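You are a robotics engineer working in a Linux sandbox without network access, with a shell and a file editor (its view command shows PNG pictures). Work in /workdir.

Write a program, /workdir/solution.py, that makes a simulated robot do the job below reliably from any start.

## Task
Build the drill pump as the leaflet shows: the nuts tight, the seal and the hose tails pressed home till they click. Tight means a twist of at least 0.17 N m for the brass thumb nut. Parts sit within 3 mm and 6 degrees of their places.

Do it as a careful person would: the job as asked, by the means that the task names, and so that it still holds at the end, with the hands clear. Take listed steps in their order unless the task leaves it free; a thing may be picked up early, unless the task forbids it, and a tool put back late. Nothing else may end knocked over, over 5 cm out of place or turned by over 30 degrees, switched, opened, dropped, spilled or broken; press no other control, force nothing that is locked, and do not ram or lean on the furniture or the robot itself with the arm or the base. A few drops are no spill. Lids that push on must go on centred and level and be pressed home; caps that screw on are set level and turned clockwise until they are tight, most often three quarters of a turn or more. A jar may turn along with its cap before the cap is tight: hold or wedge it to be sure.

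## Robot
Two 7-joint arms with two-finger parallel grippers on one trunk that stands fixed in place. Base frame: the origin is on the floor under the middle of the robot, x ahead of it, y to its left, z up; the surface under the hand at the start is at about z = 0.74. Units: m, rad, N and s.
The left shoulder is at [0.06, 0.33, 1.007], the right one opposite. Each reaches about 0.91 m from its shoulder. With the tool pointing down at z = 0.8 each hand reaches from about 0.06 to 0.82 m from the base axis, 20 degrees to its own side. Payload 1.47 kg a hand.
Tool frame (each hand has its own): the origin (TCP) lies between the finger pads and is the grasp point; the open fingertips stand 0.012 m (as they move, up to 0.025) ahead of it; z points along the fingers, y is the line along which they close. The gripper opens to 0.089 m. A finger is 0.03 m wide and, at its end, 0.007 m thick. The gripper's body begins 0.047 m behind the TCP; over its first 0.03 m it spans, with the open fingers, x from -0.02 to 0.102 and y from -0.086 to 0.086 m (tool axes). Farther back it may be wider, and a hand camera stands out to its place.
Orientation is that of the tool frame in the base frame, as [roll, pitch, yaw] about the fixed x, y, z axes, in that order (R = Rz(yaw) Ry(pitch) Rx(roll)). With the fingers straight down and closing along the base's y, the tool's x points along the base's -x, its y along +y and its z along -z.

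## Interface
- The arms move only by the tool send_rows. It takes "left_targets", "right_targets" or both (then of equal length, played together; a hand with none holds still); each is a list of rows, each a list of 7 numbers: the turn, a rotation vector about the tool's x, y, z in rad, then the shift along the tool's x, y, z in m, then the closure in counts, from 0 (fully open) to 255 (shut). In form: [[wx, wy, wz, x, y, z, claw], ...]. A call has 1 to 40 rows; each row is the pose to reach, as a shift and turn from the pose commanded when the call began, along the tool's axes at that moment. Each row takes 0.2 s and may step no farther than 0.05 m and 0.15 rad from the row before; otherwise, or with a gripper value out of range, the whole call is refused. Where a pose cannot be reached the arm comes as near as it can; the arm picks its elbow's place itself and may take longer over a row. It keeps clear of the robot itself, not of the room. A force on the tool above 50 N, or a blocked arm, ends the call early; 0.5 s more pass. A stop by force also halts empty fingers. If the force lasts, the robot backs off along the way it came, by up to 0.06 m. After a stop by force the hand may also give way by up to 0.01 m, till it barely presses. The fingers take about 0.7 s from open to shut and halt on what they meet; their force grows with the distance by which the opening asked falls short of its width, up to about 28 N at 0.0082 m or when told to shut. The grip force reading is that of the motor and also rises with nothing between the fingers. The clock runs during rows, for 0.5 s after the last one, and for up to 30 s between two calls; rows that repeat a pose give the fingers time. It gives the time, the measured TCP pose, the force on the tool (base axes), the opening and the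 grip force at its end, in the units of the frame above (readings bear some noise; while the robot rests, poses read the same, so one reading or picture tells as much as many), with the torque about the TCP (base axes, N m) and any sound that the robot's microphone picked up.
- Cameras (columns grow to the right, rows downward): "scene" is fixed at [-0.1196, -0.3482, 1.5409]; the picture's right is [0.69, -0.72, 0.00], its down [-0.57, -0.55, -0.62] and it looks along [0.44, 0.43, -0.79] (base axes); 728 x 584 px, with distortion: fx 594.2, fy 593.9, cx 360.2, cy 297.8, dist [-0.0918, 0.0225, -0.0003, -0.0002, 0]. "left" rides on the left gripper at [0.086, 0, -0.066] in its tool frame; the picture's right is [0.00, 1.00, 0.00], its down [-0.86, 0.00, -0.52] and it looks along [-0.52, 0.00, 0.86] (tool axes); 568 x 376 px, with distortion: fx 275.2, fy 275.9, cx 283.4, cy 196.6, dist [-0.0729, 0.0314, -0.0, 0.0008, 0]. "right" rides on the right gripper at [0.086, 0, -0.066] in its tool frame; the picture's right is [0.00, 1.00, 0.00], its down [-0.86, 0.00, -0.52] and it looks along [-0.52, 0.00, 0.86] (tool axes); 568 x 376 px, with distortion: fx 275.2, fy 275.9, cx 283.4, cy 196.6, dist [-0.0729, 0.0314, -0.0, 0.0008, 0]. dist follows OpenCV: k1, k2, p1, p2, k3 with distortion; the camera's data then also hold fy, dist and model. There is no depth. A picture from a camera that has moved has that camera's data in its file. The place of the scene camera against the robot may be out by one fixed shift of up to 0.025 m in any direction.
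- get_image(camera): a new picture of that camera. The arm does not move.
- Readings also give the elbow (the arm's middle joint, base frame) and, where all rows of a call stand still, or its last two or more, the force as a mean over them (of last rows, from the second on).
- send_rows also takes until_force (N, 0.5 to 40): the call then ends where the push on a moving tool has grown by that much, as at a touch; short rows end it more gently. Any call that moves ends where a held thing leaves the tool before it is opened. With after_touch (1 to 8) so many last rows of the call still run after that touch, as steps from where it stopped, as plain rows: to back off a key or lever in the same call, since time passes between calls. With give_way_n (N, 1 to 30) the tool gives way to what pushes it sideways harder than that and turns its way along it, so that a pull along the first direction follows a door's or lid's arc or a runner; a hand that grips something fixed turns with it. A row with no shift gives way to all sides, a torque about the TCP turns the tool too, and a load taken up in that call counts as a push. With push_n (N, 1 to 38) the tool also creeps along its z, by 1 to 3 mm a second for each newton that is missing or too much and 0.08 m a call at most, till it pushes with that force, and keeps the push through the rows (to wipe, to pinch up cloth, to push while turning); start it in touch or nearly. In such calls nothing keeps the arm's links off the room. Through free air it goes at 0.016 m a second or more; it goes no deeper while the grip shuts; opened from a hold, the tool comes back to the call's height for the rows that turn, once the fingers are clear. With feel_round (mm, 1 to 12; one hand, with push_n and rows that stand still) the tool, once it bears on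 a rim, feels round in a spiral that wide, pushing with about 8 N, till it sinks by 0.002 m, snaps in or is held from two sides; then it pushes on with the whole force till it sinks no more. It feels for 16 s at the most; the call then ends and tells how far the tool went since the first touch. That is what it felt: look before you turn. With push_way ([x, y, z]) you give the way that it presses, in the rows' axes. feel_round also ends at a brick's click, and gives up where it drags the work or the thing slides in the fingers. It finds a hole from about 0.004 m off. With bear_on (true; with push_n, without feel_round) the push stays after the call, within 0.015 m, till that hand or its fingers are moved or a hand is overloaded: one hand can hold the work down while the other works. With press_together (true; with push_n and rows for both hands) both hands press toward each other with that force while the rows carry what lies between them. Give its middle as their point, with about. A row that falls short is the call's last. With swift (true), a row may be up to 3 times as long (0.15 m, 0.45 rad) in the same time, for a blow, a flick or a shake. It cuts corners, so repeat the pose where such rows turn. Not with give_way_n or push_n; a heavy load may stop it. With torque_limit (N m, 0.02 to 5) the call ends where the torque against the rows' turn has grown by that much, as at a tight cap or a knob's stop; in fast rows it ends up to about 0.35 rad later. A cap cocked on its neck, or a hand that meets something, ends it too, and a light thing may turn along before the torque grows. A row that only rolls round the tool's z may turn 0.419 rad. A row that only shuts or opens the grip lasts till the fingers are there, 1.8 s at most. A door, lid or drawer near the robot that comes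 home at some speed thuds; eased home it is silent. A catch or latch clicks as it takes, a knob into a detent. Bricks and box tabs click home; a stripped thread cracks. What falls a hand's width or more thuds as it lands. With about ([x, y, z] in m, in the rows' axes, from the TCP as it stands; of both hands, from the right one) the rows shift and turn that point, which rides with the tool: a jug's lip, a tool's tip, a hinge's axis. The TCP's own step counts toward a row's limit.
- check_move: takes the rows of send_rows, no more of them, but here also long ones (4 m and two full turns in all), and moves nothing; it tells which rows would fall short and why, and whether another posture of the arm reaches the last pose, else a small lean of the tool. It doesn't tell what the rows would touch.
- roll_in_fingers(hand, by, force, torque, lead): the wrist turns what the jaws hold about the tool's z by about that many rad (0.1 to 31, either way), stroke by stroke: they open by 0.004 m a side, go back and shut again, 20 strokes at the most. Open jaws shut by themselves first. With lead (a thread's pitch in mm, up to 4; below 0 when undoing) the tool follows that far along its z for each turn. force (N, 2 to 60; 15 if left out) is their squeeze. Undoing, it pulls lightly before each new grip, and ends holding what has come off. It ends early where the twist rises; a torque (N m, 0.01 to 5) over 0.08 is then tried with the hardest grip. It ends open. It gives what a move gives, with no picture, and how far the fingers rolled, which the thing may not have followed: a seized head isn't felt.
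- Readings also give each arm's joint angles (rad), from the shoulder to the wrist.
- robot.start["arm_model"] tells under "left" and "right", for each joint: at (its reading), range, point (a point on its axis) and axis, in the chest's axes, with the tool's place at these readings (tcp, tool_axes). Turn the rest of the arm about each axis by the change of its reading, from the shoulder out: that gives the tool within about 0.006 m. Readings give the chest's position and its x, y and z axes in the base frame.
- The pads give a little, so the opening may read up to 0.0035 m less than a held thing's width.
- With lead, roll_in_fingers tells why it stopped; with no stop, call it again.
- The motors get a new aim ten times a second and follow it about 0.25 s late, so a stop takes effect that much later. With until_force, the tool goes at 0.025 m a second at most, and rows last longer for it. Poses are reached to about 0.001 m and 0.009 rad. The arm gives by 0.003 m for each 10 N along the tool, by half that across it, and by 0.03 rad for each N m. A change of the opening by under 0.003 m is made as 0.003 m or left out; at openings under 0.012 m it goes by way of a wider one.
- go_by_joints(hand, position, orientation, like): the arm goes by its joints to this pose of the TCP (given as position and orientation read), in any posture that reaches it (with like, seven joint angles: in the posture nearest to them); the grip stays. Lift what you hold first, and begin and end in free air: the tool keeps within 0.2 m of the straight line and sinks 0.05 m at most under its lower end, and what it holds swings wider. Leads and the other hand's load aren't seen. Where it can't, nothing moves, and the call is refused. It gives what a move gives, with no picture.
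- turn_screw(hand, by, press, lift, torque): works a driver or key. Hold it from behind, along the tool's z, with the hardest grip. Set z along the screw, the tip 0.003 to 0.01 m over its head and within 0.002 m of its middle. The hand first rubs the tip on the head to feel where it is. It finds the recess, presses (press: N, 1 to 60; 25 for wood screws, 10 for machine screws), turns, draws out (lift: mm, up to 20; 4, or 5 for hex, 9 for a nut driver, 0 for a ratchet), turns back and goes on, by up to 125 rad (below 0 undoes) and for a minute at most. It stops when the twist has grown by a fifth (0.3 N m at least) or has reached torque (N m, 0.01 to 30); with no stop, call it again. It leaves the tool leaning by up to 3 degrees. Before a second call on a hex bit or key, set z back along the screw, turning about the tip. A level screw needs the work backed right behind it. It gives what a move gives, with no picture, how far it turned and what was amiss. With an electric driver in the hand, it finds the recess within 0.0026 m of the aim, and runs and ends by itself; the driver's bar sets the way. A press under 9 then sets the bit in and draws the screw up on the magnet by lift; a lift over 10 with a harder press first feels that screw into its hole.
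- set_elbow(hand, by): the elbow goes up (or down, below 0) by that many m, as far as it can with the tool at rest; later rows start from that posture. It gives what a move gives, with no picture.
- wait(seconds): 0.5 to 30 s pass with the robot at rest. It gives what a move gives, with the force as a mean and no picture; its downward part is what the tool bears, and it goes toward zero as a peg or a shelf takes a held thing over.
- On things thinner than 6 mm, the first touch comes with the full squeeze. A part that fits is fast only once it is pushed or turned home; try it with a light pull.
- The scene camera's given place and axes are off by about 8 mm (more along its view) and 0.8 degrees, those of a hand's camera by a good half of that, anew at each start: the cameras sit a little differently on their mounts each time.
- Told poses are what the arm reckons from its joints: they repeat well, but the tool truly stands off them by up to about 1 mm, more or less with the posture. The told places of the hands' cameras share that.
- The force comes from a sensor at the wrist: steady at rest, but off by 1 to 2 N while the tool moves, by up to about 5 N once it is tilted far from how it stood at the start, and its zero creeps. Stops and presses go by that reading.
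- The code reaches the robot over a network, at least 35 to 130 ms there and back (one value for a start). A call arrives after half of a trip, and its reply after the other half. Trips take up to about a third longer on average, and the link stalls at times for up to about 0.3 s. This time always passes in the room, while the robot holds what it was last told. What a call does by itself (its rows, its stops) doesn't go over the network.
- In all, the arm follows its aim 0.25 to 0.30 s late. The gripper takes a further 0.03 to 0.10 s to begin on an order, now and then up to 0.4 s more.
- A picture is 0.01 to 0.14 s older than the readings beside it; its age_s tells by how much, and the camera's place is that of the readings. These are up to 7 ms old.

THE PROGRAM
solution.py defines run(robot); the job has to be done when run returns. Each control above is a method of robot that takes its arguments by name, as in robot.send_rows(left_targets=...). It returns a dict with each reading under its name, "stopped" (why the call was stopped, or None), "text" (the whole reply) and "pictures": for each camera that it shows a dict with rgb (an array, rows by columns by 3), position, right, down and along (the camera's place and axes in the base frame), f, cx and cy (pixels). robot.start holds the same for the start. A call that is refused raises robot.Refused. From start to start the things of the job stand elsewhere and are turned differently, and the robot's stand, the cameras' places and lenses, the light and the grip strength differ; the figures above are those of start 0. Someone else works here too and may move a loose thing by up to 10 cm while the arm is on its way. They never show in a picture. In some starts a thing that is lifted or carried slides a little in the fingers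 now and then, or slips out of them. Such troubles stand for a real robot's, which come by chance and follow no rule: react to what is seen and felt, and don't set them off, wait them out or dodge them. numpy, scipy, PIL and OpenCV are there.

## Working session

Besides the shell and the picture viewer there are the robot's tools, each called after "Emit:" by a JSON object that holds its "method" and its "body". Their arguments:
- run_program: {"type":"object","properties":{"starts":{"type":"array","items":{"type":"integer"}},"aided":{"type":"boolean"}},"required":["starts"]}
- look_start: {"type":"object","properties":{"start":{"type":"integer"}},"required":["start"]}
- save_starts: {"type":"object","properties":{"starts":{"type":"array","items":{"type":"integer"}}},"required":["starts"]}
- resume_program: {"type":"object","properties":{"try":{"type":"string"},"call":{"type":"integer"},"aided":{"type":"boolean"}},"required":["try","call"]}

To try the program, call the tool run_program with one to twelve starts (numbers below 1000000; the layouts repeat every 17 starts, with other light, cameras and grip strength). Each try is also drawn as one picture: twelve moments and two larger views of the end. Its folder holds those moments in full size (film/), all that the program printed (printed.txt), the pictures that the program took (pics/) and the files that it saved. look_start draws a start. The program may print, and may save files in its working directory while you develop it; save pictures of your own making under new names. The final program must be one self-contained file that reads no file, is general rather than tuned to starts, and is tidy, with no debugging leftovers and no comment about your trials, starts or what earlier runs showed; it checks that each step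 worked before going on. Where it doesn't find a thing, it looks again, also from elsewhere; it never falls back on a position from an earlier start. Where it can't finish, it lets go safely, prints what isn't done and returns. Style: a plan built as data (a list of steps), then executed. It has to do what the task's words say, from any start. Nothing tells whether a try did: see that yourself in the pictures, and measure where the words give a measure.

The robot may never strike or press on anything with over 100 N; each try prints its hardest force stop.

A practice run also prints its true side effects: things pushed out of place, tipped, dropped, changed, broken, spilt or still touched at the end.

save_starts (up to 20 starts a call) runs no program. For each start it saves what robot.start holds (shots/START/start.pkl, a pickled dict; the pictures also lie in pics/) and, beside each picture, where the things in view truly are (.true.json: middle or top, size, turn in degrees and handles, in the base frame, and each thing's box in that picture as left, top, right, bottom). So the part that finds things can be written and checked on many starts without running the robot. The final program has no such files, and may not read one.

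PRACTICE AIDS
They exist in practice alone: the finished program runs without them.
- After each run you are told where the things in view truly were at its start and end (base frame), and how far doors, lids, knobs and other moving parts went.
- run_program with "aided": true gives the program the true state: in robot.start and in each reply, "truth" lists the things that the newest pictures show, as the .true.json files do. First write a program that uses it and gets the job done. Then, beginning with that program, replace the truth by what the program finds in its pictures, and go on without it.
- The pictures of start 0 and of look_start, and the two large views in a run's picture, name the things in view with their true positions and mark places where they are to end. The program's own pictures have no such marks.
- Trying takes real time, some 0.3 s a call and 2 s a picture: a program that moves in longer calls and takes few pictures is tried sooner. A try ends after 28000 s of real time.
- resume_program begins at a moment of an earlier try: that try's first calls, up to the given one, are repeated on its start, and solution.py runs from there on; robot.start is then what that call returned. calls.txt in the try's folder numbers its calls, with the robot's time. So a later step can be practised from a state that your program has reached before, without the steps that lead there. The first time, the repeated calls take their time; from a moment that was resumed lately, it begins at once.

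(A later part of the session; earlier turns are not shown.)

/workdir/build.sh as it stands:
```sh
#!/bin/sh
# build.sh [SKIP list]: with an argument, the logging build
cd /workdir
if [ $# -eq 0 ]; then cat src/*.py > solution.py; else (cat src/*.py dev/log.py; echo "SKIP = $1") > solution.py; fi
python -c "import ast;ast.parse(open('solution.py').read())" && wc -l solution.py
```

```bash
cd /workdir && cat src/60_planner.py
```

```text
# ---------------------------------------------------------------- planning motions

Move = namedtuple("Move", "cost part arm hold grip goal is_final")      # grip: the tool in the part's frame
Push = namedtuple("Push", "cost arm start way is_on_top")
cost_of = attrgetter("cost")

HEADROOM, CRUISE = 15.0, 75.0       # under the hand and its load on the way: over any thing, over the table


def viewing(target, distance, yaw, lean):
    """The tool pose from which the hand's camera looks at a target."""
    pose = pointing(yaw, lean)
    return shift(*target - pose[:3, :3] @ (CAMERA + distance * SIGHT)) @ pose


def heading(pose):
    """The yaw of a tool pose."""
    return np.degrees(np.arctan2(-pose[0, 1], pose[1, 1]))


def arm_strain(arm, poses, relief, in_passing=False):
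    """How awkward each tool pose is for an arm (infinite where it cannot be had), and its postures."""
    angles, room = arm.chain.solve(poses)
    wrist = arm.chain.forward(angles)[1][:, 5:]
    room = np.minimum(room, angles[:, 3] - 0.6)         # a straight elbow or wrist is a limit too
    if not in_passing:
        room = np.minimum(room, np.minimum(angles[:, 5], 1.8 - abs(angles[:, 4])))
    apart = norm(abs(wrist[..., :2]) - abs(arm.chain.shoulder[:2]), axis=-1).min(1)      # from either shoulder
    possible = (room > 0.03) & (apart > 165) if in_passing else (room > 0.25) & (apart > 185)
    possible &= relief.heights(wrist[:, 0], 65) < wrist[:, 0, 2] - 65
    return np.where(possible, 0.4 / np.maximum(room, 0.1) + ramp(apart, 240, 185), np.inf), angles


def hand_strain(poses, relief, narrow, wide):
    """How tight a spot each tool pose is for the hand (infinite where it cannot come down to it)."""
    ends, rest = gripper_points(narrow, wide)
    strain = np.zeros(len(poses))
    for points, margin, under, price in ((ends, 0, 1.2, np.inf), (rest, 8, 5, np.inf), (ends, 1, 1.2, 6.0),
                                         (ends, 3, 1.2, 1.5), (ends, 6, 2.5, 0.5), (rest, 18, 12, 1.0)):
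        free = np.isfinite(strain)
        strain[free] += np.where(relief.lack(poses[free], points, margin) > -under, price, 0)
    return strain


def way_across(arm, relief, start, goal, points):
    """Rows that rise, cross over everything and end clear above the goal; None where there are none."""
    way, tip = goal[:3, 3] - start[:3, 3], swing(start[:3, 2], goal[:3, 2])
    twist = rotation_vector(inv(frame(rotation_by(tip)) @ start) @ goal)[2]
    for spin in (twist, twist - 2 * np.pi * np.sign(twist)):
        count = 3 + 3 * int(max(norm(way) / arm.ROW_SHIFT, np.hypot(norm(tip), spin) / arm.ROW_TURN))
        poses = np.array([frame(rotation_by(share * tip) @ start[:3, :3] @ rotation_by(share * spin * Z),
                                start[:3, 3] + share * way) for share in np.linspace(0, 1, count + 1)])
        clear = poses[:, 2, 3] + relief.lack(poses, points, 10) + HEADROOM
        end = shift(z=max(0, clear[-1] - goal[2, 3])) @ goal
        if norm(way[:2]) > 20:
            clear = np.maximum(clear, poses[:, 2, 3] - placed(poses, points)[..., 2].min(1) + relief.table + CRUISE)
        clear = ndimage.maximum_filter1d(np.maximum(clear, poses[:, 2, 3]), 13)
        poses[:, 2, 3] = np.minimum(np.maximum.accumulate(clear), np.maximum.accumulate(clear[::-1])[::-1])
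        strain, angles = arm_strain(arm, poses, relief, in_passing=True)
        if np.isfinite(strain).all() and abs(np.diff(angles, axis=0)).max() < 0.5:
            return arm.rows(start, poses[0], *poses[::3], poses[-1], end)
    return None


class Planner:
    """Chooses the arm and the grip for a part among everything else."""

    def __init__(self, scene, part, arm_at_work, shunned):
        self.scene, self.part, self.arm_at_work, self.shunned = scene, part, arm_at_work, shunned
        self.relief = scene.relief(but=part)

    def strains(self, poses, narrow, wide):
        """For each arm, the strain of each tool pose of an array."""
        flat = poses.reshape(-1, 4, 4)
        tilt, roll = angle_between(flat[:, :3, 2], -Z), np.degrees(np.arcsin(abs(flat[:, 2, 1]).clip(0, 1)))
        common = np.where((tilt < 68) & (roll < 22), (tilt / 45) ** 2 + (roll / 10) ** 2, np.inf)
        fair = np.isfinite(common)
        common[fair] += hand_strain(flat[fair], self.relief, narrow, wide)
        fair = np.isfinite(common)
        strains = {arm: common + 0.4 * (arm is not self.arm_at_work) for arm in self.scene.arms}
        if fair.any():
            target = flat[fair, :3, 3].mean(0)
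            eyes = placed(flat[fair], CAMERA[None])[:, 0] + 35 * Z
            hidden = self.scene.surroundings.hides(target - 15 * Z, eyes, 5)
            for arm, strain in strains.items():
                strain[fair] += arm_strain(arm, flat[fair], self.relief)[0] + 2 * hidden
        for arm, pose, price in self.shunned:
            if arm in strains:
                alike = (norm(flat[:, :2, 3] - pose[:2, 3], axis=1) < 30) & (
                    norm(flat[:, :3, :3] - pose[:3, :3], axis=(1, 2)) < 0.55)
                strains[arm] += price * alike
        return {arm: strain.reshape(poses.shape[:-2]) for arm, strain in strains.items()}

    def grip_strains(self, pose):
        """The part's pose with its y level, if it is round, and the strains of all grips on it there."""
        if self.part.kind.folds == ROUND and abs(pose[2, 2]) < 0.99:
            pose = pose @ turn(Z, np.degrees(np.arctan2(pose[2, 1], pose[2, 0])))
        return pose, {hold: self.strains(pose @ grips, round(hold.width), round(hold.opening))
                      for hold, (grips, _) in self.part.kind.grips.items()}

    def cheapest(self, start, goal, is_final=False):
        """The best move between two results of grip_strains."""
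        (start, picks), (goal, drops) = start, goal
        moves = []
        for (hold, (grips, costs)), arm in product(self.part.kind.grips.items(), self.scene.arms):
            pick, drop = picks[hold][arm], drops[hold][arm]
            totals = costs + pick.min(1) + drop.min(1)
            way = totals.argmin()
            grip = inv(self.part.pose) @ start @ grips[way, pick[way].argmin()]
            end = goal @ grips[way, drop[way].argmin()] @ inv(grip)
            moves.append(Move(totals[way], self.part, arm, hold, grip, end, is_final))
        return min(moves, key=cost_of)

    def free_spots(self):
        """The few least crowded places on the board, near the body first."""
        spots = placed(self.scene.board.pose, volume(0, 130, 255, [0], 15).reshape(-1, 3))
        costs = norm(spots - self.scene.body.pose[:3, 3], axis=1) / 200
        for margin, price in ((-10, 10), (0, 10), (10, 10), (25, 1), (45, 1)):
            costs += price * (self.relief.heights(spots, int(self.part.shape.radius) + margin) > self.scene.level + 2)
        found = []
        while not found or len(found) < 3 and costs.min() < 10:
            found.append(spots[costs.argmin()])
            costs[norm(spots - found[-1], axis=1) < 120] = np.inf
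        return found

    def rests(self):
        """Poses in which the part can be laid down on the way."""
        return [shift(*spot) @ shift(z=1) @ pose for spot in self.free_spots() for pose in self.part.kind.rests]

    def move_into(self, seat):
        end = self.grip_strains(seat @ shift(z=self.part.kind.release))
        return self.cheapest(self.grip_strains(self.part.pose), end, is_final=True)

    def move_towards(self, seat):
        """The move to a place from which, gripped anew, the part gets to the seat in one or two more."""
        start = self.grip_strains(self.part.pose)
        end = self.grip_strains(seat @ shift(z=self.part.kind.release))
        rests = [self.grip_strains(pose) for pose in self.rests()]
        lasts = [self.cheapest(rest, end).cost for rest in rests]
        moves = []
        for rest, last in zip(rests, lasts):
            onward = min(last, *(self.cheapest(rest, other).cost + more + 2 for other, more in zip(rests, lasts)))
            for gap in (0, 10, 16):     # where a finger is in the way, the part sinks the last bit by itself
                move = self.cheapest(start, self.grip_strains(shift(z=gap) @ rest[0]) if gap else rest)
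                moves.append(move._replace(cost=move.cost + onward + gap))
                if move.cost < 20:
                    break
        return min(moves, key=cost_of)

    def move_aside(self):
        start = self.grip_strains(self.part.pose)
        return min((self.cheapest(start, self.grip_strains(pose)) for pose in self.rests()), key=cost_of)

    def can_slide(self, way):
        """Whether the part can slide a way without running into anything or nearing the table's edge."""
        part = self.part
        slid = np.array([shift(*share * way) @ part.pose for share in np.linspace(0, 1, 4)])
        points = placed(slid, skin(part.shape.solids, 4))
        buried = np.mean(self.relief.heights(points, 0) > points[..., 2] + 2, 1)
        before, after = abs(placed(inv(self.scene.board.pose), part.middle + [0 * way, way])[:, :2])
        return max(buried.max() - buried[0], buried[-1]) < 0.02 and (after < np.maximum(before + 6, (150, 275))).all()

    def push(self):
        """The push with shut fingers, from behind or on the part's top, that leaves the most ways to grip it."""
        part = self.part
        points = placed(part.pose, skin(part.shape.solids, 3))
        top = points[points[:, 2] > points[:, 2].max() - 1].mean(0)
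        pushes = [Push(np.inf, None, None, None, False)]
        for bearing in range(0, 360, 20):
            way = np.r_[polar(1.0, bearing), 0]
            if not self.can_slide(30 * way):
                continue
            _, after = self.grip_strains(shift(*30 * way) @ part.pose)
            grips = sum(np.isfinite(strain).sum() for strains in after.values() for strain in strains.values())
            behind = part.middle + way * (((points - part.middle) @ way).min() - 19)
            behind[2] = min(max(points[:, 2].min(), self.relief.heights(behind, 15)) + 2.5, top[2] - 2)
            for is_on_top, tip, length in ((False, behind, 42), (True, top, 32)):
                poses = np.array([[shift(*tip + share * length * way) @ pointing(bearing + yaw)
                                   @ shift(side, 0, -fingertips(0)) for share in np.linspace(0, 1, 4)]
                                  for yaw in range(0, 360, 90) for side in (0, -9, 9)])
                for arm, strains in self.strains(poses, 0, 0).items():
                    costs = strains.max(1) + 3 * is_on_top - 2 * np.log(grips + 0.01)
                    pushes.append(Push(costs.min(), arm, poses[costs.argmin(), 0], length * way, is_on_top))
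        return min(pushes, key=cost_of)

    def way_down(self, move):
        """The move of a part that is already held to a free place."""
        goals = np.vstack([rest @ self.part.kind.alikes for rest in self.rests()])
        strains = self.strains(goals @ move.grip, round(move.hold.width), round(move.hold.opening))[move.arm]
        return move._replace(cost=strains.min(), goal=goals[strains.argmin()], is_final=False)

    def side_view(self, move):
        """The best tool pose for a picture of the part from the side of its grip; None where there is none."""
        yaw, opening = heading(self.part.pose @ move.grip), round(move.hold.opening)
        sides = np.array([-120, -90, -60, 60, 90, 120])
        poses = np.array([viewing(self.part.middle, 175, yaw + side, 10) for side in sides])
        costs = self.strains(poses, opening, opening)[move.arm] + abs(abs(sides) - 90) / 30
        core = placed(self.part.pose, self.part.shape.core)
        for thing in self.scene.things(but=self.part):
            costs += [10 * thing.hides(eye, core, 0).mean() for eye in placed(poses, CAMERA[None])[:, 0]]
        return poses[costs.argmin()] if np.isfinite(costs.min()) else None

    def stance(self, height, narrow, wide):
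        """The arm, and its upright tool pose in the part's frame, with the fingertips at a height on the part."""
        poses = np.array([shift(z=height + fingertips(narrow)) @ pointing(yaw) for yaw in range(0, 360, 15)])
        arm, strain = min(self.strains(self.part.pose @ poses, narrow, wide).items(), key=lambda item: item[1].min())
        if not np.isfinite(strain.min()):
            raise Trouble(f"the {self.part.kind.name} cannot be reached from above")
        return arm, poses[strain.argmin()]


def next_move(planners, seat):
    """The best move of one of some like parts towards a seat."""
    move = min((planner.move_into(seat) for planner in planners), key=cost_of)
    if move.cost > (10 if move.part.kind.folds == ROUND else 20):
        move = min(move, *(planner.move_towards(seat) for planner in planners), key=cost_of)
    return move
```

```bash
cd /workdir && cat src/70_job.py; cat dev/log.py
```

```text
# ---------------------------------------------------------------- the job

Step = namedtuple("Step", "words action kind seat", defaults=[None] * 2)        # seat: in the body's frame

BOARD_LEVEL, HIGH = 752.0, 1020.0
HOVER = 55.0                        # over a grip, for a picture
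TIGHT = 0.25                        # N m

# Views, as the spot looked at (y towards the arm's own side), the distance, and the tool's yaw and lean.
OVERVIEWS = [(460, 0, 430, 180, -31), (400, 120, 400, 180, -20), (400, -120, 400, 180, -20)]
SURVEY = [(0, 0, 280, 180, 0), (-35, 120, 310, 270, -8), (-35, 140, 300, 90, -31), (0, 0, 280, 90, 0),
          (-35, 60, 300, 15, -5)]


class Job:
    """The two arms at work, one at a time; the other waits at its side."""

    def __init__(self, robot):
        self.arms = [Arm(robot, hand) for hand in ("left", "right")]
        self.scene = Scene(self.arms)
        self.arm = self.arms[1]
        self.move = None                # the move of the part in the fingers
        self.shunned = []               # arms and tool poses that did not work, with the price of another try

    # ------------------------------------------------------------ getting about

    def points(self):
        """Points of the hand and its load, in the tool's frame."""
        width = round(self.arm.width)
        load = [placed(inv(self.move.grip), skin(self.move.part.shape.solids, 8))] if self.move else []
        return np.vstack([*gripper_points(width, width), *load])

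    def shun(self, pose, price=4):
        self.shunned.append((self.arm, pose, price))

    def way(self, start, goal, height):
        """Rows to a height over a goal, from where the arm has to be able to go on down to it."""
        rows = way_across(self.arm, self.scene.relief(), start, shift(z=height) @ goal, self.points())
        if rows is None or not self.arm.reaches([start, *rows, goal]):
            self.shun(goal, 12)
            self.shun(start, 6)
            raise NoWay(f"the {self.arm.hand} arm has no way to its goal")
        return rows

    def swing(self, pose):
        """Goes by the joints to a pose high up, if need be upright first."""
        self.arm.rise(BOARD_LEVEL + 165)
        try:
            self.arm.swing_to(pose)
        except Trouble:
            self.arm.swing_to(shift(*pose[:3, 3]) @ pointing(heading(pose)))
            self.arm.go(pose)

    def over_board(self, yaw):
        return shift(*self.scene.board.pose[:2, 3] + (0, 60 * self.arm.side), HIGH) @ pointing(yaw)

    def park(self, step=None):
        if self.scene.board and self.arm.pose[2, 3] < BOARD_LEVEL + 165:
            self.arm.travel(self.way(self.arm.pose, self.over_board(heading(self.arm.pose)), 0))
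        self.swing(shift(120, 760 * self.arm.side, HIGH) @ pointing(-90 * self.arm.side))

    def take_over(self, arm):
        if arm is not self.arm:
            self.park()
            self.arm = arm

    def approach(self, arm, pose, opening, height=HOVER):
        """Brings a hand over a pose, its fingers set to an opening."""
        is_parked = arm is not self.arm
        self.take_over(arm)
        if is_parked:
            self.swing(self.over_board(heading(pose)))
        arm.set_opening(opening)
        arm.travel(self.way(arm.pose, pose, height))

    # ------------------------------------------------------------ looking

    def views_about(self, arm, spot, wanted):
        """Pictures with the fingers wide open; a view that the arm cannot get to is left out."""
        self.take_over(arm)
        arm.rise(BOARD_LEVEL + 165)
        arm.set_opening(WIDEST)
        views = []
        for x, y, distance, yaw, lean in wanted:
            with suppress(Trouble):
                self.swing(viewing(np.add(spot, (x, y * arm.side, 0)), distance, yaw * arm.side, lean))
                views.append(arm.look())
        return views

    def survey(self, spot):
        arms = sorted(self.arms, key=lambda arm: arm is not self.arm)
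        views = [view for arm in arms for view in self.views_about(arm, spot, SURVEY)]
        if len({view.arm for view in views}) < 2:
            raise Trouble("an arm cannot get over the board")
        return views

    def get_bearings(self, step):
        scene = self.scene
        for overview in OVERVIEWS:
            views = self.views_about(self.arms[0], (0, 0, BOARD_LEVEL), [overview])
            pose = scene.find_body(views, BOARD_LEVEL) if views else None
            if pose is not None:
                scene.set_up(pose)
                views += self.survey(pose[:3, 3])
                if scene.calibrate(views):
                    scene.find_pump(views)
                    scene.take_stock(views, 12)
                    return
        scene.board = None
        raise Trouble("the pump body is not in sight")

    def look_again(self, step, attempt):
        """Surveys the board anew, each time from somewhat elsewhere."""
        scene = self.scene
        views = self.survey(scene.board.pose[:3, 3] + (35, 0, 0) + (*polar(min(70, 35 * attempt), 135 * attempt), 0))
        scene.find_pump(views)
        if step.kind is VANE_KIND:
            scene.fit_rotor(scene.showing(views, scene.body) or views)
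        if step.kind:
            scene.check_seat(step.kind, self.seat_of(step), views)
        scene.take_stock(views, 12 + 6 * attempt)

    def seat_of(self, step):
        return self.scene.body.pose @ turn(Z, self.scene.rotor_turn * (step.kind is VANE_KIND)) @ step.seat

    def find_seat(self, step, view, held):
        """Fits the pump to a picture from near by; gives the step's seat."""
        if not self.scene.confirm(self.scene.body, [view], held):
            raise Trouble("the pump body is not where it was")
        if step.kind is VANE_KIND:
            self.scene.fit_rotor([view], held)
        return self.seat_of(step)

    def check_grip(self, view):
        """Notes if the held part has clearly slid or turned between the pads."""
        part, tool = self.move.part, self.arm.pose
        part.pose = tool @ inv(self.move.grip)
        pads = (0, 0, fingertips(self.arm.width) - 6)
        across = unit(np.cross(tool[:3, 1], part.middle - view.pose[:3, 3]))

        def best(pitches, slides, doubt):
            poses = [tool @ about(pads, turn(Y, pitch)) @ inv(self.move.grip) for pitch in pitches]
            return search(part.kind, [view], [], poses, np.outer(slides, across),
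                          np.r_[doubt, 0.5, doubt, np.radians([0.5, 3.5, 0.5])], tool[:3, :3])

        near, far = best([0], [0], 1), best(range(-36, 37, 4), range(-12, 13), 3)
        pose, part.merit = far if far[1] > max(0.4, near[1] + 0.1) else near
        change = norm(placed(pose, part.shape.core) - placed(part.pose, part.shape.core), axis=1).max()
        if part.merit > 0.3 and part.kind is not VANE_KIND and change > 1.7:
            self.move, part.pose = self.move._replace(grip=inv(pose) @ tool), pose

    def check_hold(self):
        if abs(self.arm.width - self.move.hold.width) > 2.5:
            raise Trouble(f"the {self.move.part.kind.name} has slipped")

    # ------------------------------------------------------------ handling

    def planner(self, part):
        return Planner(self.scene, part, self.arm, self.shunned)

    def see_tilt(self, move):
        """Looks at a part from the side, since a picture from over its grip does not tell how it slopes."""
        pose = self.planner(move.part).side_view(move)
        if pose is not None:
            with suppress(NoWay):
                self.approach(move.arm, pose, move.hold.opening, 0)
                self.scene.look_closely(move.part, self.arm.look(), doubt_tilt=True)

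    def line_up(self, move):
        """Brings the fingers over a part; tells whether the move, seen from there, can go on as planned."""
        part, planned = move.part, move.part.pose @ move.grip

        def is_as_planned():
            pose = part.pose @ move.grip
            return norm(pose[:3, 3] - planned[:3, 3]) < 8 and norm(rotation_vector(inv(pose) @ planned)) < 0.15

        if part.pose[2, 2] < 0.999:
            self.see_tilt(move)
        if not is_as_planned():
            return False
        try:
            self.approach(move.arm, part.pose @ move.grip, move.hold.opening)
            view = self.arm.look()
            self.scene.fit_board(view)
            if not self.scene.look_closely(part, view):
                self.scene.loose.remove(part)
                raise Trouble(f"the {part.kind.name} is not where it was")
            self.way(part.pose @ move.grip, move.goal @ move.grip, 20)
        except NoWay:
            return False
        return is_as_planned()

    def pick(self, move):
        """Grips the part under the fingers and lifts it."""
        arm, part, hold, pose = move.arm, move.part, move.hold, move.part.pose @ move.grip
        ends, _ = gripper_points(round(hold.width), round(hold.opening))
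        pose = shift(z=np.clip(self.scene.relief(but=part).lack(pose, ends, 0) + 1, 0, 2)) @ pose
        arm.go_over(pose)
        if arm.feel(shift(z=3) @ pose, 5):
            arm.feel(shift(z=-hold.dip) @ pose, 3, stride=1.5)
        if arm.pose[2, 3] - pose[2, 3] > 1.5:
            self.shun(pose)
            raise Trouble(f"the fingers met something beside the {part.kind.name}")
        arm.set_opening(0)
        if abs(arm.width - hold.width) > 2.5:
            self.shun(pose)
            raise Trouble(f"the fingers did not get the {part.kind.name}")
        self.shun(pose, 2)          # should the part be left behind, another grip comes first
        self.scene.loose.remove(part)
        self.move = move._replace(grip=inv(part.pose) @ arm.pose)
        arm.travel(arm.rows(arm.pose, shift(z=30) @ arm.pose, stride=8))

    def push_free(self, push):
        arm = push.arm
        self.approach(arm, push.start, 0)
        self.shun(push.start)
        arm.go_over(push.start)
        if push.is_on_top:
            arm.feel(shift(z=-3) @ push.start, 4)
            arm.follow([arm.pose] * 2 + arm.rows(arm.pose, shift(*push.way) @ arm.pose, stride=3), push_n=5)
        elif arm.feel(push.start, 4):
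            arm.feel(shift(*push.way) @ arm.pose, 8)

    def carry(self):
        """Takes the held part to a place over its goal."""
        self.arm.travel(self.way(self.arm.pose, self.move.goal @ self.move.grip, 20))
        self.check_hold()

    def let_go(self):
        """Opens the fingers and draws them up; gives the part, at its last known pose."""
        part, arm = self.move.part, self.arm
        part.pose = arm.pose @ inv(self.move.grip)
        arm.set_opening(self.move.hold.opening)
        self.move = None
        arm.rise(arm.pose[2, 3] + HOVER)
        return part

    def lay_down(self):
        self.carry()
        self.check_grip(self.arm.look())
        pose = self.move.goal @ self.move.grip
        self.arm.go_over(pose)
        self.arm.feel(shift(z=-3) @ pose, 3, stride=2.5)
        part = self.let_go()
        part.pose = shift(z=self.scene.relief().lack(part.pose, part.shape.corners, 0).clip(-12, 0)) @ part.pose
        self.scene.loose.append(part)

    def height_over(self, seat):
        self.check_hold()
        return (self.arm.pose @ inv(self.move.grip))[2, 3] - seat[2, 3]

    def insert(self, step):
        """Lowers the held part into its seat, until it can be left to sink."""
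        arm, kind = self.arm, step.kind
        caught = kind.release + 0.4 * (kind.entry - kind.release)
        self.carry()
        hover = arm.pose
        for attempt in range(3):
            view = arm.look()
            self.check_grip(view)
            if attempt and self.move.part.merit < 0.2 and kind is not VANE_KIND:
                break
            seat = kind.nearest_alike(self.find_seat(step, view, [self.move.part]), self.move.goal)
            arm.go_over(seat @ self.move.grip)
            arm.feel(shift(z=kind.release) @ seat @ self.move.grip, 4, stride=2.5)
            if self.height_over(seat) > caught:
                arm.bear_down()
            if self.height_over(seat) > caught:
                arm.bear_down(feel_round=3)
                self.check_grip(arm.look())
            if self.height_over(seat) < caught + 0.5:
                return
            arm.rise(hover[2, 3])
        self.shun(self.move.goal @ self.move.grip)
        raise Trouble(f"the {kind.name} does not go in")

    def straighten_rotor(self):
        """Turns the rotor square to the body, by the vane that is held in its slot."""
        angle, axis = self.scene.rotor_turn, self.scene.body.pose[:3, 3]
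        if abs(angle) > 2.5:
            self.arm.follow([about(axis, turn(Z, -share * angle)) @ self.arm.pose
                             for share in np.linspace(0, 1, 2 + int(abs(angle) / 3))], until_force=8)

    def see_seated(self, step):
        """Takes a picture of the step's seat and gives the part in it."""
        view = self.arm.look()
        held = [Part(step.kind, self.seat_of(step))]
        part = self.scene.check_seat(step.kind, self.find_seat(step, view, held), [view])
        if part is None:
            raise Trouble(f"the {step.kind.name} is not down in its seat")
        return part

    def choose_move(self, step):
        """The best move of a part for the step, or of one that is in its way; a part that is hemmed in is pushed."""
        scene, kind, seat = self.scene, step.kind, self.seat_of(step)
        parts = [part for part in scene.loose if part.kind is kind]
        if not parts:
            raise Trouble(f"no loose {kind.name} is in sight")
        on_the_seat = [part for part in parts if norm(part.middle - Part(kind, seat).middle) < 2 * kind.shape.radius]
        planners = [self.planner(part) for part in on_the_seat or parts]
        move = next_move(planners, seat)
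        if np.isinf(move.cost):
            neighbours = {other for planner in planners for other in scene.neighbours(planner.part)}
            move = min([move] + [self.planner(other).move_aside() for other in neighbours], key=cost_of)
        if np.isinf(move.cost):
            push = min((planner.push() for planner in planners), key=cost_of)
            if np.isfinite(push.cost):
                self.push_free(push)
            raise Trouble(f"the {kind.name} is hemmed in")
        return move

    def put_in(self, step):
        """Takes a part to its seat, by way of other places where it has to be gripped anew."""
        scene, kind = self.scene, step.kind
        for _ in range(12):
            if scene.fitted_at(kind, self.seat_of(step)):
                return
            move = self.choose_move(step)
            if not self.line_up(move):
                continue
            self.pick(move)
            if move.is_final:
                self.insert(step)
                if kind is VANE_KIND:
                    self.straighten_rotor()
                self.let_go()
                self.see_seated(step)
            else:
                self.lay_down()
        raise Trouble(f"the {kind.name} cannot be brought to its seat")

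    def stand_over(self, step, height, narrow, wide):
        """Brings the fingers over the part in the step's seat; gives their pose at a height on it."""
        self.put_in(step)
        part = self.scene.fitted_at(step.kind, self.seat_of(step))
        arm, stance = self.planner(part).stance(height, narrow, wide)
        self.approach(arm, part.pose @ stance, wide)
        pose = self.see_seated(step).pose @ stance
        arm.go_over(pose)
        return pose

    def tighten(self, step):
        pose, arm = self.stand_over(step, 6, 24, 32), self.arm
        if not arm.feel(pose, 5):
            raise Trouble("the fingers met something beside the nut")
        is_tight = arm.roll(TIGHT)
        arm.rise(pose[2, 3] + HOVER)
        if not is_tight:
            raise Trouble("the nut does not get tight")
        if self.see_seated(step).pose[2, 3] > self.seat_of(step)[2, 3] - THREAD + 2:
            raise Trouble("the nut is not down on the cover")

    def press(self, step):
        """Presses a part home with the fingertips, until it clicks."""
        opening = 17 if step.kind is SEAL_KIND else 0
        pose, arm = self.stand_over(step, step.kind.shape.corners[:, 2].max(), opening, opening), self.arm
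        clicks = arm.clicks
        arm.feel(shift(z=2) @ pose, 5)
        for force in (26, 36):
            if arm.clicks == clicks:
                arm.feel(shift(z=-20) @ pose, force, stride=1)
        arm.rise(pose[2, 3] + HOVER)
        if arm.clicks == clicks:
            raise Trouble(f"the {step.kind.name} does not click")

    # ------------------------------------------------------------ steps

    def free_hand(self):
        """Puts down what is still held, and lifts the open fingers clear."""
        arm = self.arm
        if self.move and arm.width > 2:
            self.move = Planner(self.scene, self.move.part, arm, []).way_down(self.move)
            with suppress(Trouble):
                self.lay_down()
        if self.move and arm.width > 2:
            arm.feel(shift(z=min(0, self.scene.relief().lack(arm.pose, self.points(), 0))) @ arm.pose, 3)
        if self.move:
            self.let_go()
        elif arm.opening == 0 and arm.width > 2:
            arm.set_opening(arm.width + 8)
        arm.rise(BOARD_LEVEL + 165)

    def do(self, step):
        """Tries a step, with a new look round after each mishap; tells whether it got done."""
        self.shunned = []
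        for attempt in range(10):
            try:
                if attempt and self.scene.board:
                    self.look_again(step, attempt - 1)
                step.action(self, step)
                return True
            except (Trouble, ValueError) as trouble:        # the latter from a fit with nothing to go on
                print(f"{step.words}: {trouble}")
                with suppress(Trouble):
                    self.free_hand()
        return False


def make_plan():
    def put(words, kind, seat):
        return Step(words, Job.put_in, kind, seat)

    plan = [Step("find the pump body and the parts", Job.get_bearings),
            put("set the rotor into the body", ROTOR_KIND, ROTOR_SEAT)]
    plan += [put(f"slide vane {k + 1} into its slot", VANE_KIND, seat) for k, seat in enumerate(VANE_SEATS)]
    plan += [put("lay the gasket on", GASKET_KIND, shift(z=40)), put("set the cover on", COVER_KIND, shift(z=43))]
    for k, stud in enumerate(STUDS):
        nut = put(f"set nut {k + 1} on its stud", NUT_KIND, shift(*stud, 56))
        plan += [nut, nut._replace(words=f"tighten nut {k + 1}", action=Job.tighten)]
    seal = put("set the seal on the shaft", SEAL_KIND, shift(z=59))
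    plan += [seal, seal._replace(words="press the seal home", action=Job.press)]
    for k, port in enumerate(PORTS):
        tail = put(f"set hose tail {k + 1} into its port", TAIL_KIND, shift(*port, 30))
        plan += [tail, tail._replace(words=f"press hose tail {k + 1} home", action=Job.press)]
    return plan + [Step("take the hands away", Job.park)]


def run(robot):
    job, plan = Job(robot), make_plan()
    for number, step in enumerate(plan):
        if not job.do(step):
            with suppress(Trouble):
                job.park()
            print("Not done: " + "; ".join(step.words for step in plan[number:]) + ".")
            return
    print("The pump is built.")


# ---- development logging
import pickle, time as _time
LOG = dict(views=[], truth=[], f=open('log.txt', 'w'), t0=_time.time())
def say(*a):
    print(*a, file=LOG['f'], flush=True)
def r1(x, n=1): return np.round(np.array(x, float), n).tolist()
def pstr(P): return f"{r1(P[:3,3])} tilt{angle_between(P[:3,2],Z):.1f} yaw{np.degrees(np.arctan2(P[1,0],P[0,0])):.1f}"
_call = Arm.call
def call(self, control, **a):
    n = LOG['n'] = LOG.get('n', 0) + 1
    try: _call(self, control, **a)
    except Trouble as x: say('   refused', x); raise
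    r = self.reply; opts = ' '.join(f'{k[:5]}{v}' for k, v in a.items() if k in ('until_force', 'feel_round', 'by', 'push_n'))
    extra = [l for l in r['text'].split('\n') if l.split(':')[0].split(' ')[0] not in ('time_s', 'chest') and not l.startswith(('left_', 'right_', 'left joints', 'right joints', 'stops so far', 'strokes'))]
    extra = ['FORCE' if 'changed by as much' in e else e[:110] for e in extra]
    if extra or 'by' in a or VERBOSE:
        say(f"   t{r['time_s']:.0f} {self.hand[0]} {opts} at {r1(self.pose[:3,3])} w{self.width:.1f} F{r[self.hand+'_force']} j3 {r[self.hand+'_joint angles'][2]}", *extra)
VERBOSE = False
_way = way_across
def way_across(arm, relief, start, goal, points):
    rows = _way(arm, relief, start, goal, points)
    if rows is None: say('   NOWAY', pstr(start), pstr(goal)); pickle.dump((arm.hand, relief, start, goal, points), open('noway.pkl', 'wb')) if 0 else 0
    return rows
def reaches(self, poses, _r=Arm.reaches):
    ok = _r(self, poses)
    if not ok:
        some = [poses[k] for k in np.unique(np.linspace(0, len(poses) - 1, 40).round().astype(int))]
        say('   NOREACH', len(some), pstr(poses[0]), pstr(poses[-1]), self.reply[self.hand + '_joint angles'], self.robot.check_move(**self.targets(some))['text'][:400])
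    return ok
Arm.reaches = reaches
Arm.call = call
def look(self):
    r = self.robot.get_image(camera=self.hand); v = View(r['pictures'][self.hand], self)
    LOG['truth'] = r.get('truth') or []; job = LOG['job']; sc = job.scene
    LOG['views'].append(dict(hand=self.hand, picture=r['pictures'][self.hand], pose=self.pose, width=self.width, truth=LOG['truth'], tag=LOG.get('tag'), step=LOG.get('step'),
        mount=self.mount, wb=self.white_balance, body=sc.body and sc.body.pose, board=sc.board and sc.board.pose, loose=[(p.kind.name, p.pose) for p in sc.loose], fitted=[(p.kind.name, p.pose) for p in sc.fitted],
        held=job.move and (job.move.part.kind.name, job.move.grip)))
    v.number = len(LOG['views']) - 1
    return v
Arm.look = look
def true_of(part):
    T = [t for t in LOG['truth'] if part.kind.name in t['name'] and 'centre' in t]
    if not T: return ''
    t = min(T, key=lambda t: norm(1000 * np.array(t['centre']) - part.middle))
    c = placed(part.pose, part.shape.middle[None])[0]
    return f"err{r1(c - 1000 * np.array(t['centre']))}" + (f" tilt{angle_between(part.pose[:3,2],Z):.0f}/{t.get('tilt')}" if abs(angle_between(part.pose[:3,2],Z) - t.get('tilt', 0)) > 5 else '')
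_confirm = Scene.confirm
def confirm(self, part, views, held=(), **k):
    old = part.pose; ok = _confirm(self, part, views, held, **k)
    if len(views) == 1 and part is self.body and (norm(part.pose[:3,3]-old[:3,3]) > 1.5 or not ok): say(f"   v{views[0].number} confirm {part.kind.name} {ok} m{part.merit:.2f} moved{r1(part.pose[:3,3]-old[:3,3])}{r1(np.degrees(rotation_vector(part.pose@inv(old))))} {true_of(part)}")
    return ok
Scene.confirm = confirm
_rotor = Scene.fit_rotor
def fit_rotor(self, views, held=()):
    _rotor(self, views, held); T = {t['name']: t.get('yaw') for t in LOG['truth']}
    say(f"   v{views[0].number} rotor turn {self.rotor_turn:.1f} true {'pump rotor' in T and 'pump body' in T and (T['pump rotor'] - T['pump body'] + 45) % 90 - 45}")
Scene.fit_rotor = fit_rotor
_seat = Scene.check_seat
def check_seat(self, kind, seat, views):
    p = _seat(self, kind, seat, views)
    if p is None or len(views) > 1 or kind is NUT_KIND: say(f"   v{views[0].number} seat {kind.name} {p and round(float(p.pose[2,3]-seat[2,3]),1)} {true_of(Part(kind, seat))}")
    return p
Scene.check_seat = check_seat
_stock = Scene.take_stock
def take_stock(self, *a):
    _stock(self, *a); say('   stock', pstr(self.body.pose), [(p.kind.name[-5:], round(float(p.merit), 2)) for p in self.loose if p.merit < 0.5], 'missing', [k.name for k in KINDS if self.missing(k)])
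Scene.take_stock = take_stock
def wrap(name, before=None, after=None):
    f = getattr(Job, name)
    def g(self, *a):
        LOG['job'] = self; old = LOG.get('tag'); LOG['tag'] = name; b = before and before(self, *a)
        try: r = f(self, *a)
        except Trouble as x:
            if not hasattr(x, 'told'): x.told = 1; say('   TROUBLE in', name, x, f'w{self.arm.width:.1f}')
            raise
        finally: LOG['tag'] = old
        after and after(self, b, *a); return r
    setattr(Job, name, g)
def step_note(self, step):
    LOG['step'] = step.words; say(f"== {step.words} (t{self.arm.reply['time_s']:.0f}, real {_time.time()-LOG['t0']:.0f}, v{len(LOG['views'])})")
wrap('do', step_note)
wrap('pick'); wrap('line_up', lambda s, m: say(f"  pick {m.part.kind.name} {m.arm.hand} cost{m.cost:.1f} final={m.is_final} part {pstr(m.part.pose)} tooltilt {angle_between((m.part.pose@m.grip)[:3,2],-Z):.0f}>{angle_between((m.goal@m.grip)[:3,2],-Z):.0f}"))
wrap('let_go', lambda s: say(f"   let go at {pstr(s.arm.pose@inv(s.move.grip))} w{s.arm.width:.1f}"))
def grip_note(self, old, view):
    P = inv(self.move.grip); O = inv(old); mid = self.move.part.shape.middle[None]
    say(f"   v{view.number} grip m{self.move.part.merit:.2f} slid{r1((placed(P,mid)-placed(O,mid))[0])}{r1(np.degrees(rotation_vector(P@inv(O))))} {true_of(self.move.part)}")
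wrap('check_grip', lambda s, v: s.move.grip, grip_note)
for _n in ('tighten', 'press', 'insert', 'see_tilt', 'choose_move', 'lay_down', 'look_again', 'put_in', 'get_bearings', 'stand_over', 'free_hand'): wrap(_n)
_carry = Job.carry
DROPPED = []; RNG = np.random.default_rng()
def carry(self):
    if sum(w.startswith('DROP') and w[4:] in LOG['step'] for w in SKIP) > DROPPED.count(LOG['step']):
        DROPPED.append(LOG['step']); arm = self.arm
        rows = self.way(arm.pose, self.move.goal @ self.move.grip, 20)
        arm.travel(rows[:max(1, int(len(rows) * RNG.uniform(0, 1.15)))])
        arm.set_opening(self.move.hold.opening); arm.set_opening(0); say('   DROPPED at', pstr(arm.pose @ inv(self.move.grip))); raise Trouble('dropped on purpose')
    _carry(self)
Job.carry = carry
wrap('push_free', lambda s, p: say(f"  PUSH {p.arm.hand} cost{p.cost:.1f} {r1(p.start[:3,3])} by {r1(p.way)} top={p.is_on_top}"))
_close = Scene.look_closely
def look_closely(self, part, view, **k):
    old = part.pose; ok = _close(self, part, view, **k)
    say(f"   v{view.number} {'side' if k else 'close'} {part.kind.name} {ok} m{part.merit:.2f} moved{r1(part.pose[:3,3]-old[:3,3])}{r1(np.degrees(rotation_vector(part.pose@inv(old))),0)} {true_of(part)}"); return ok
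Scene.look_closely = look_closely
_bear = Job.get_bearings
def get_bearings(self, step):
    if 'ASSUME' not in SKIP: return _bear(self, step)
    sc = self.scene; self.views_about(self.arms[0], (0, 0, BOARD_LEVEL), OVERVIEWS[:1])
    t = next(t for t in LOG['truth'] if t['name'] == 'pump body')
    sc.set_up(shift(*1000 * np.array(t['centre']) - (1, 0, 32)) @ turn(Z, t['yaw'] + 90))
    for s in LOG['plan']:
        if any(w in s.words for w in SKIP if w not in ('vane', 'seal', 'tail')) and s.kind and not sc.fitted_at(s.kind, sc.body.pose @ s.seat): sc.fitted.append(Part(s.kind, sc.body.pose @ s.seat))
    views = self.survey(sc.body.pose[:3, 3]); pair = [sc.body, sc.board]; old = sc.body.pose
    fit(pair, views, pair + sc.fitted, (8, 6, 4, 3, 2, 1.5, 1.5), slack(3, 1, 0.1, 2), cameras=self.arms); sc.surroundings.pose = sc.board.pose
    new, sc.body.pose = sc.body.pose, old; sc.move_body(new)
    sc.find_pump(views); sc.take_stock(views, 12)
Job.get_bearings = get_bearings
_run = run
def run(robot):
    global make_plan
    plan = LOG['plan'] = make_plan(); make_plan = lambda: [s for s in plan if not any(w in s.words for w in SKIP)]
    try: _run(robot)
    finally: pickle.dump(LOG['views'], open('views.pkl', 'wb')); print('real', round(_time.time() - LOG['t0']))
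```

```bash
cd /workdir && ./build.sh "[]" && cat dev/lg.sh && cat dev/v_vanes.py
```

```text
1912 solution.py
#!/bin/sh
# lg.sh RUN FROM_PATTERN [lines]
sed -n "/$2/,\$p" /workdir/runs/$1/log.txt | grep -v 'on purpose\|seat .* None err\[-\?[0-9][0-9]\|rotor turn\|stock .*\[\] missing \[\]\|stopped in row . (.*left the tool;' | sed 's/; the commanded.*//; s/the [a-z]* tool went since the first touch/went/; s/ j3 [-0-9.]*//; s/TROUBLE in \([a-z_]*\) the [a-z]* arm did not get through.*left the tool/SLIP \1/; s/slid\[-\?0.0, -\?0.0, -\?0.0\]\[-\?0.0, -\?0.0, -\?0.0\]//; s/\.[0-9]\([],]\)/\1/g; s/ F\[[^]]*\]//; s/^ *//' | cut -c1-140 | head -${3:-60}
exec(open('/workdir/dev/rv.py').read().split("if __name__")[0])
ims=[]
for d in sorted(glob.glob(f'/workdir/runs/{sys.argv[1]}_start*')):
    L=pickle.load(open(d+'/views.pkl','rb'))
    x=[x for x in L if x['step']=='lay the gasket on' and x['tag']=='put_in'][-1]; v,sc,held=restore(x)
    im=draw(v,[],zoom=1.5,half=100,centre=sc.body.pose[:3,3]+(0,0,40)); cv2.putText(im,d[-2:],(4,16),0,0.6,(255,255,0),2); ims.append(im)
sheet(ims,4)
```

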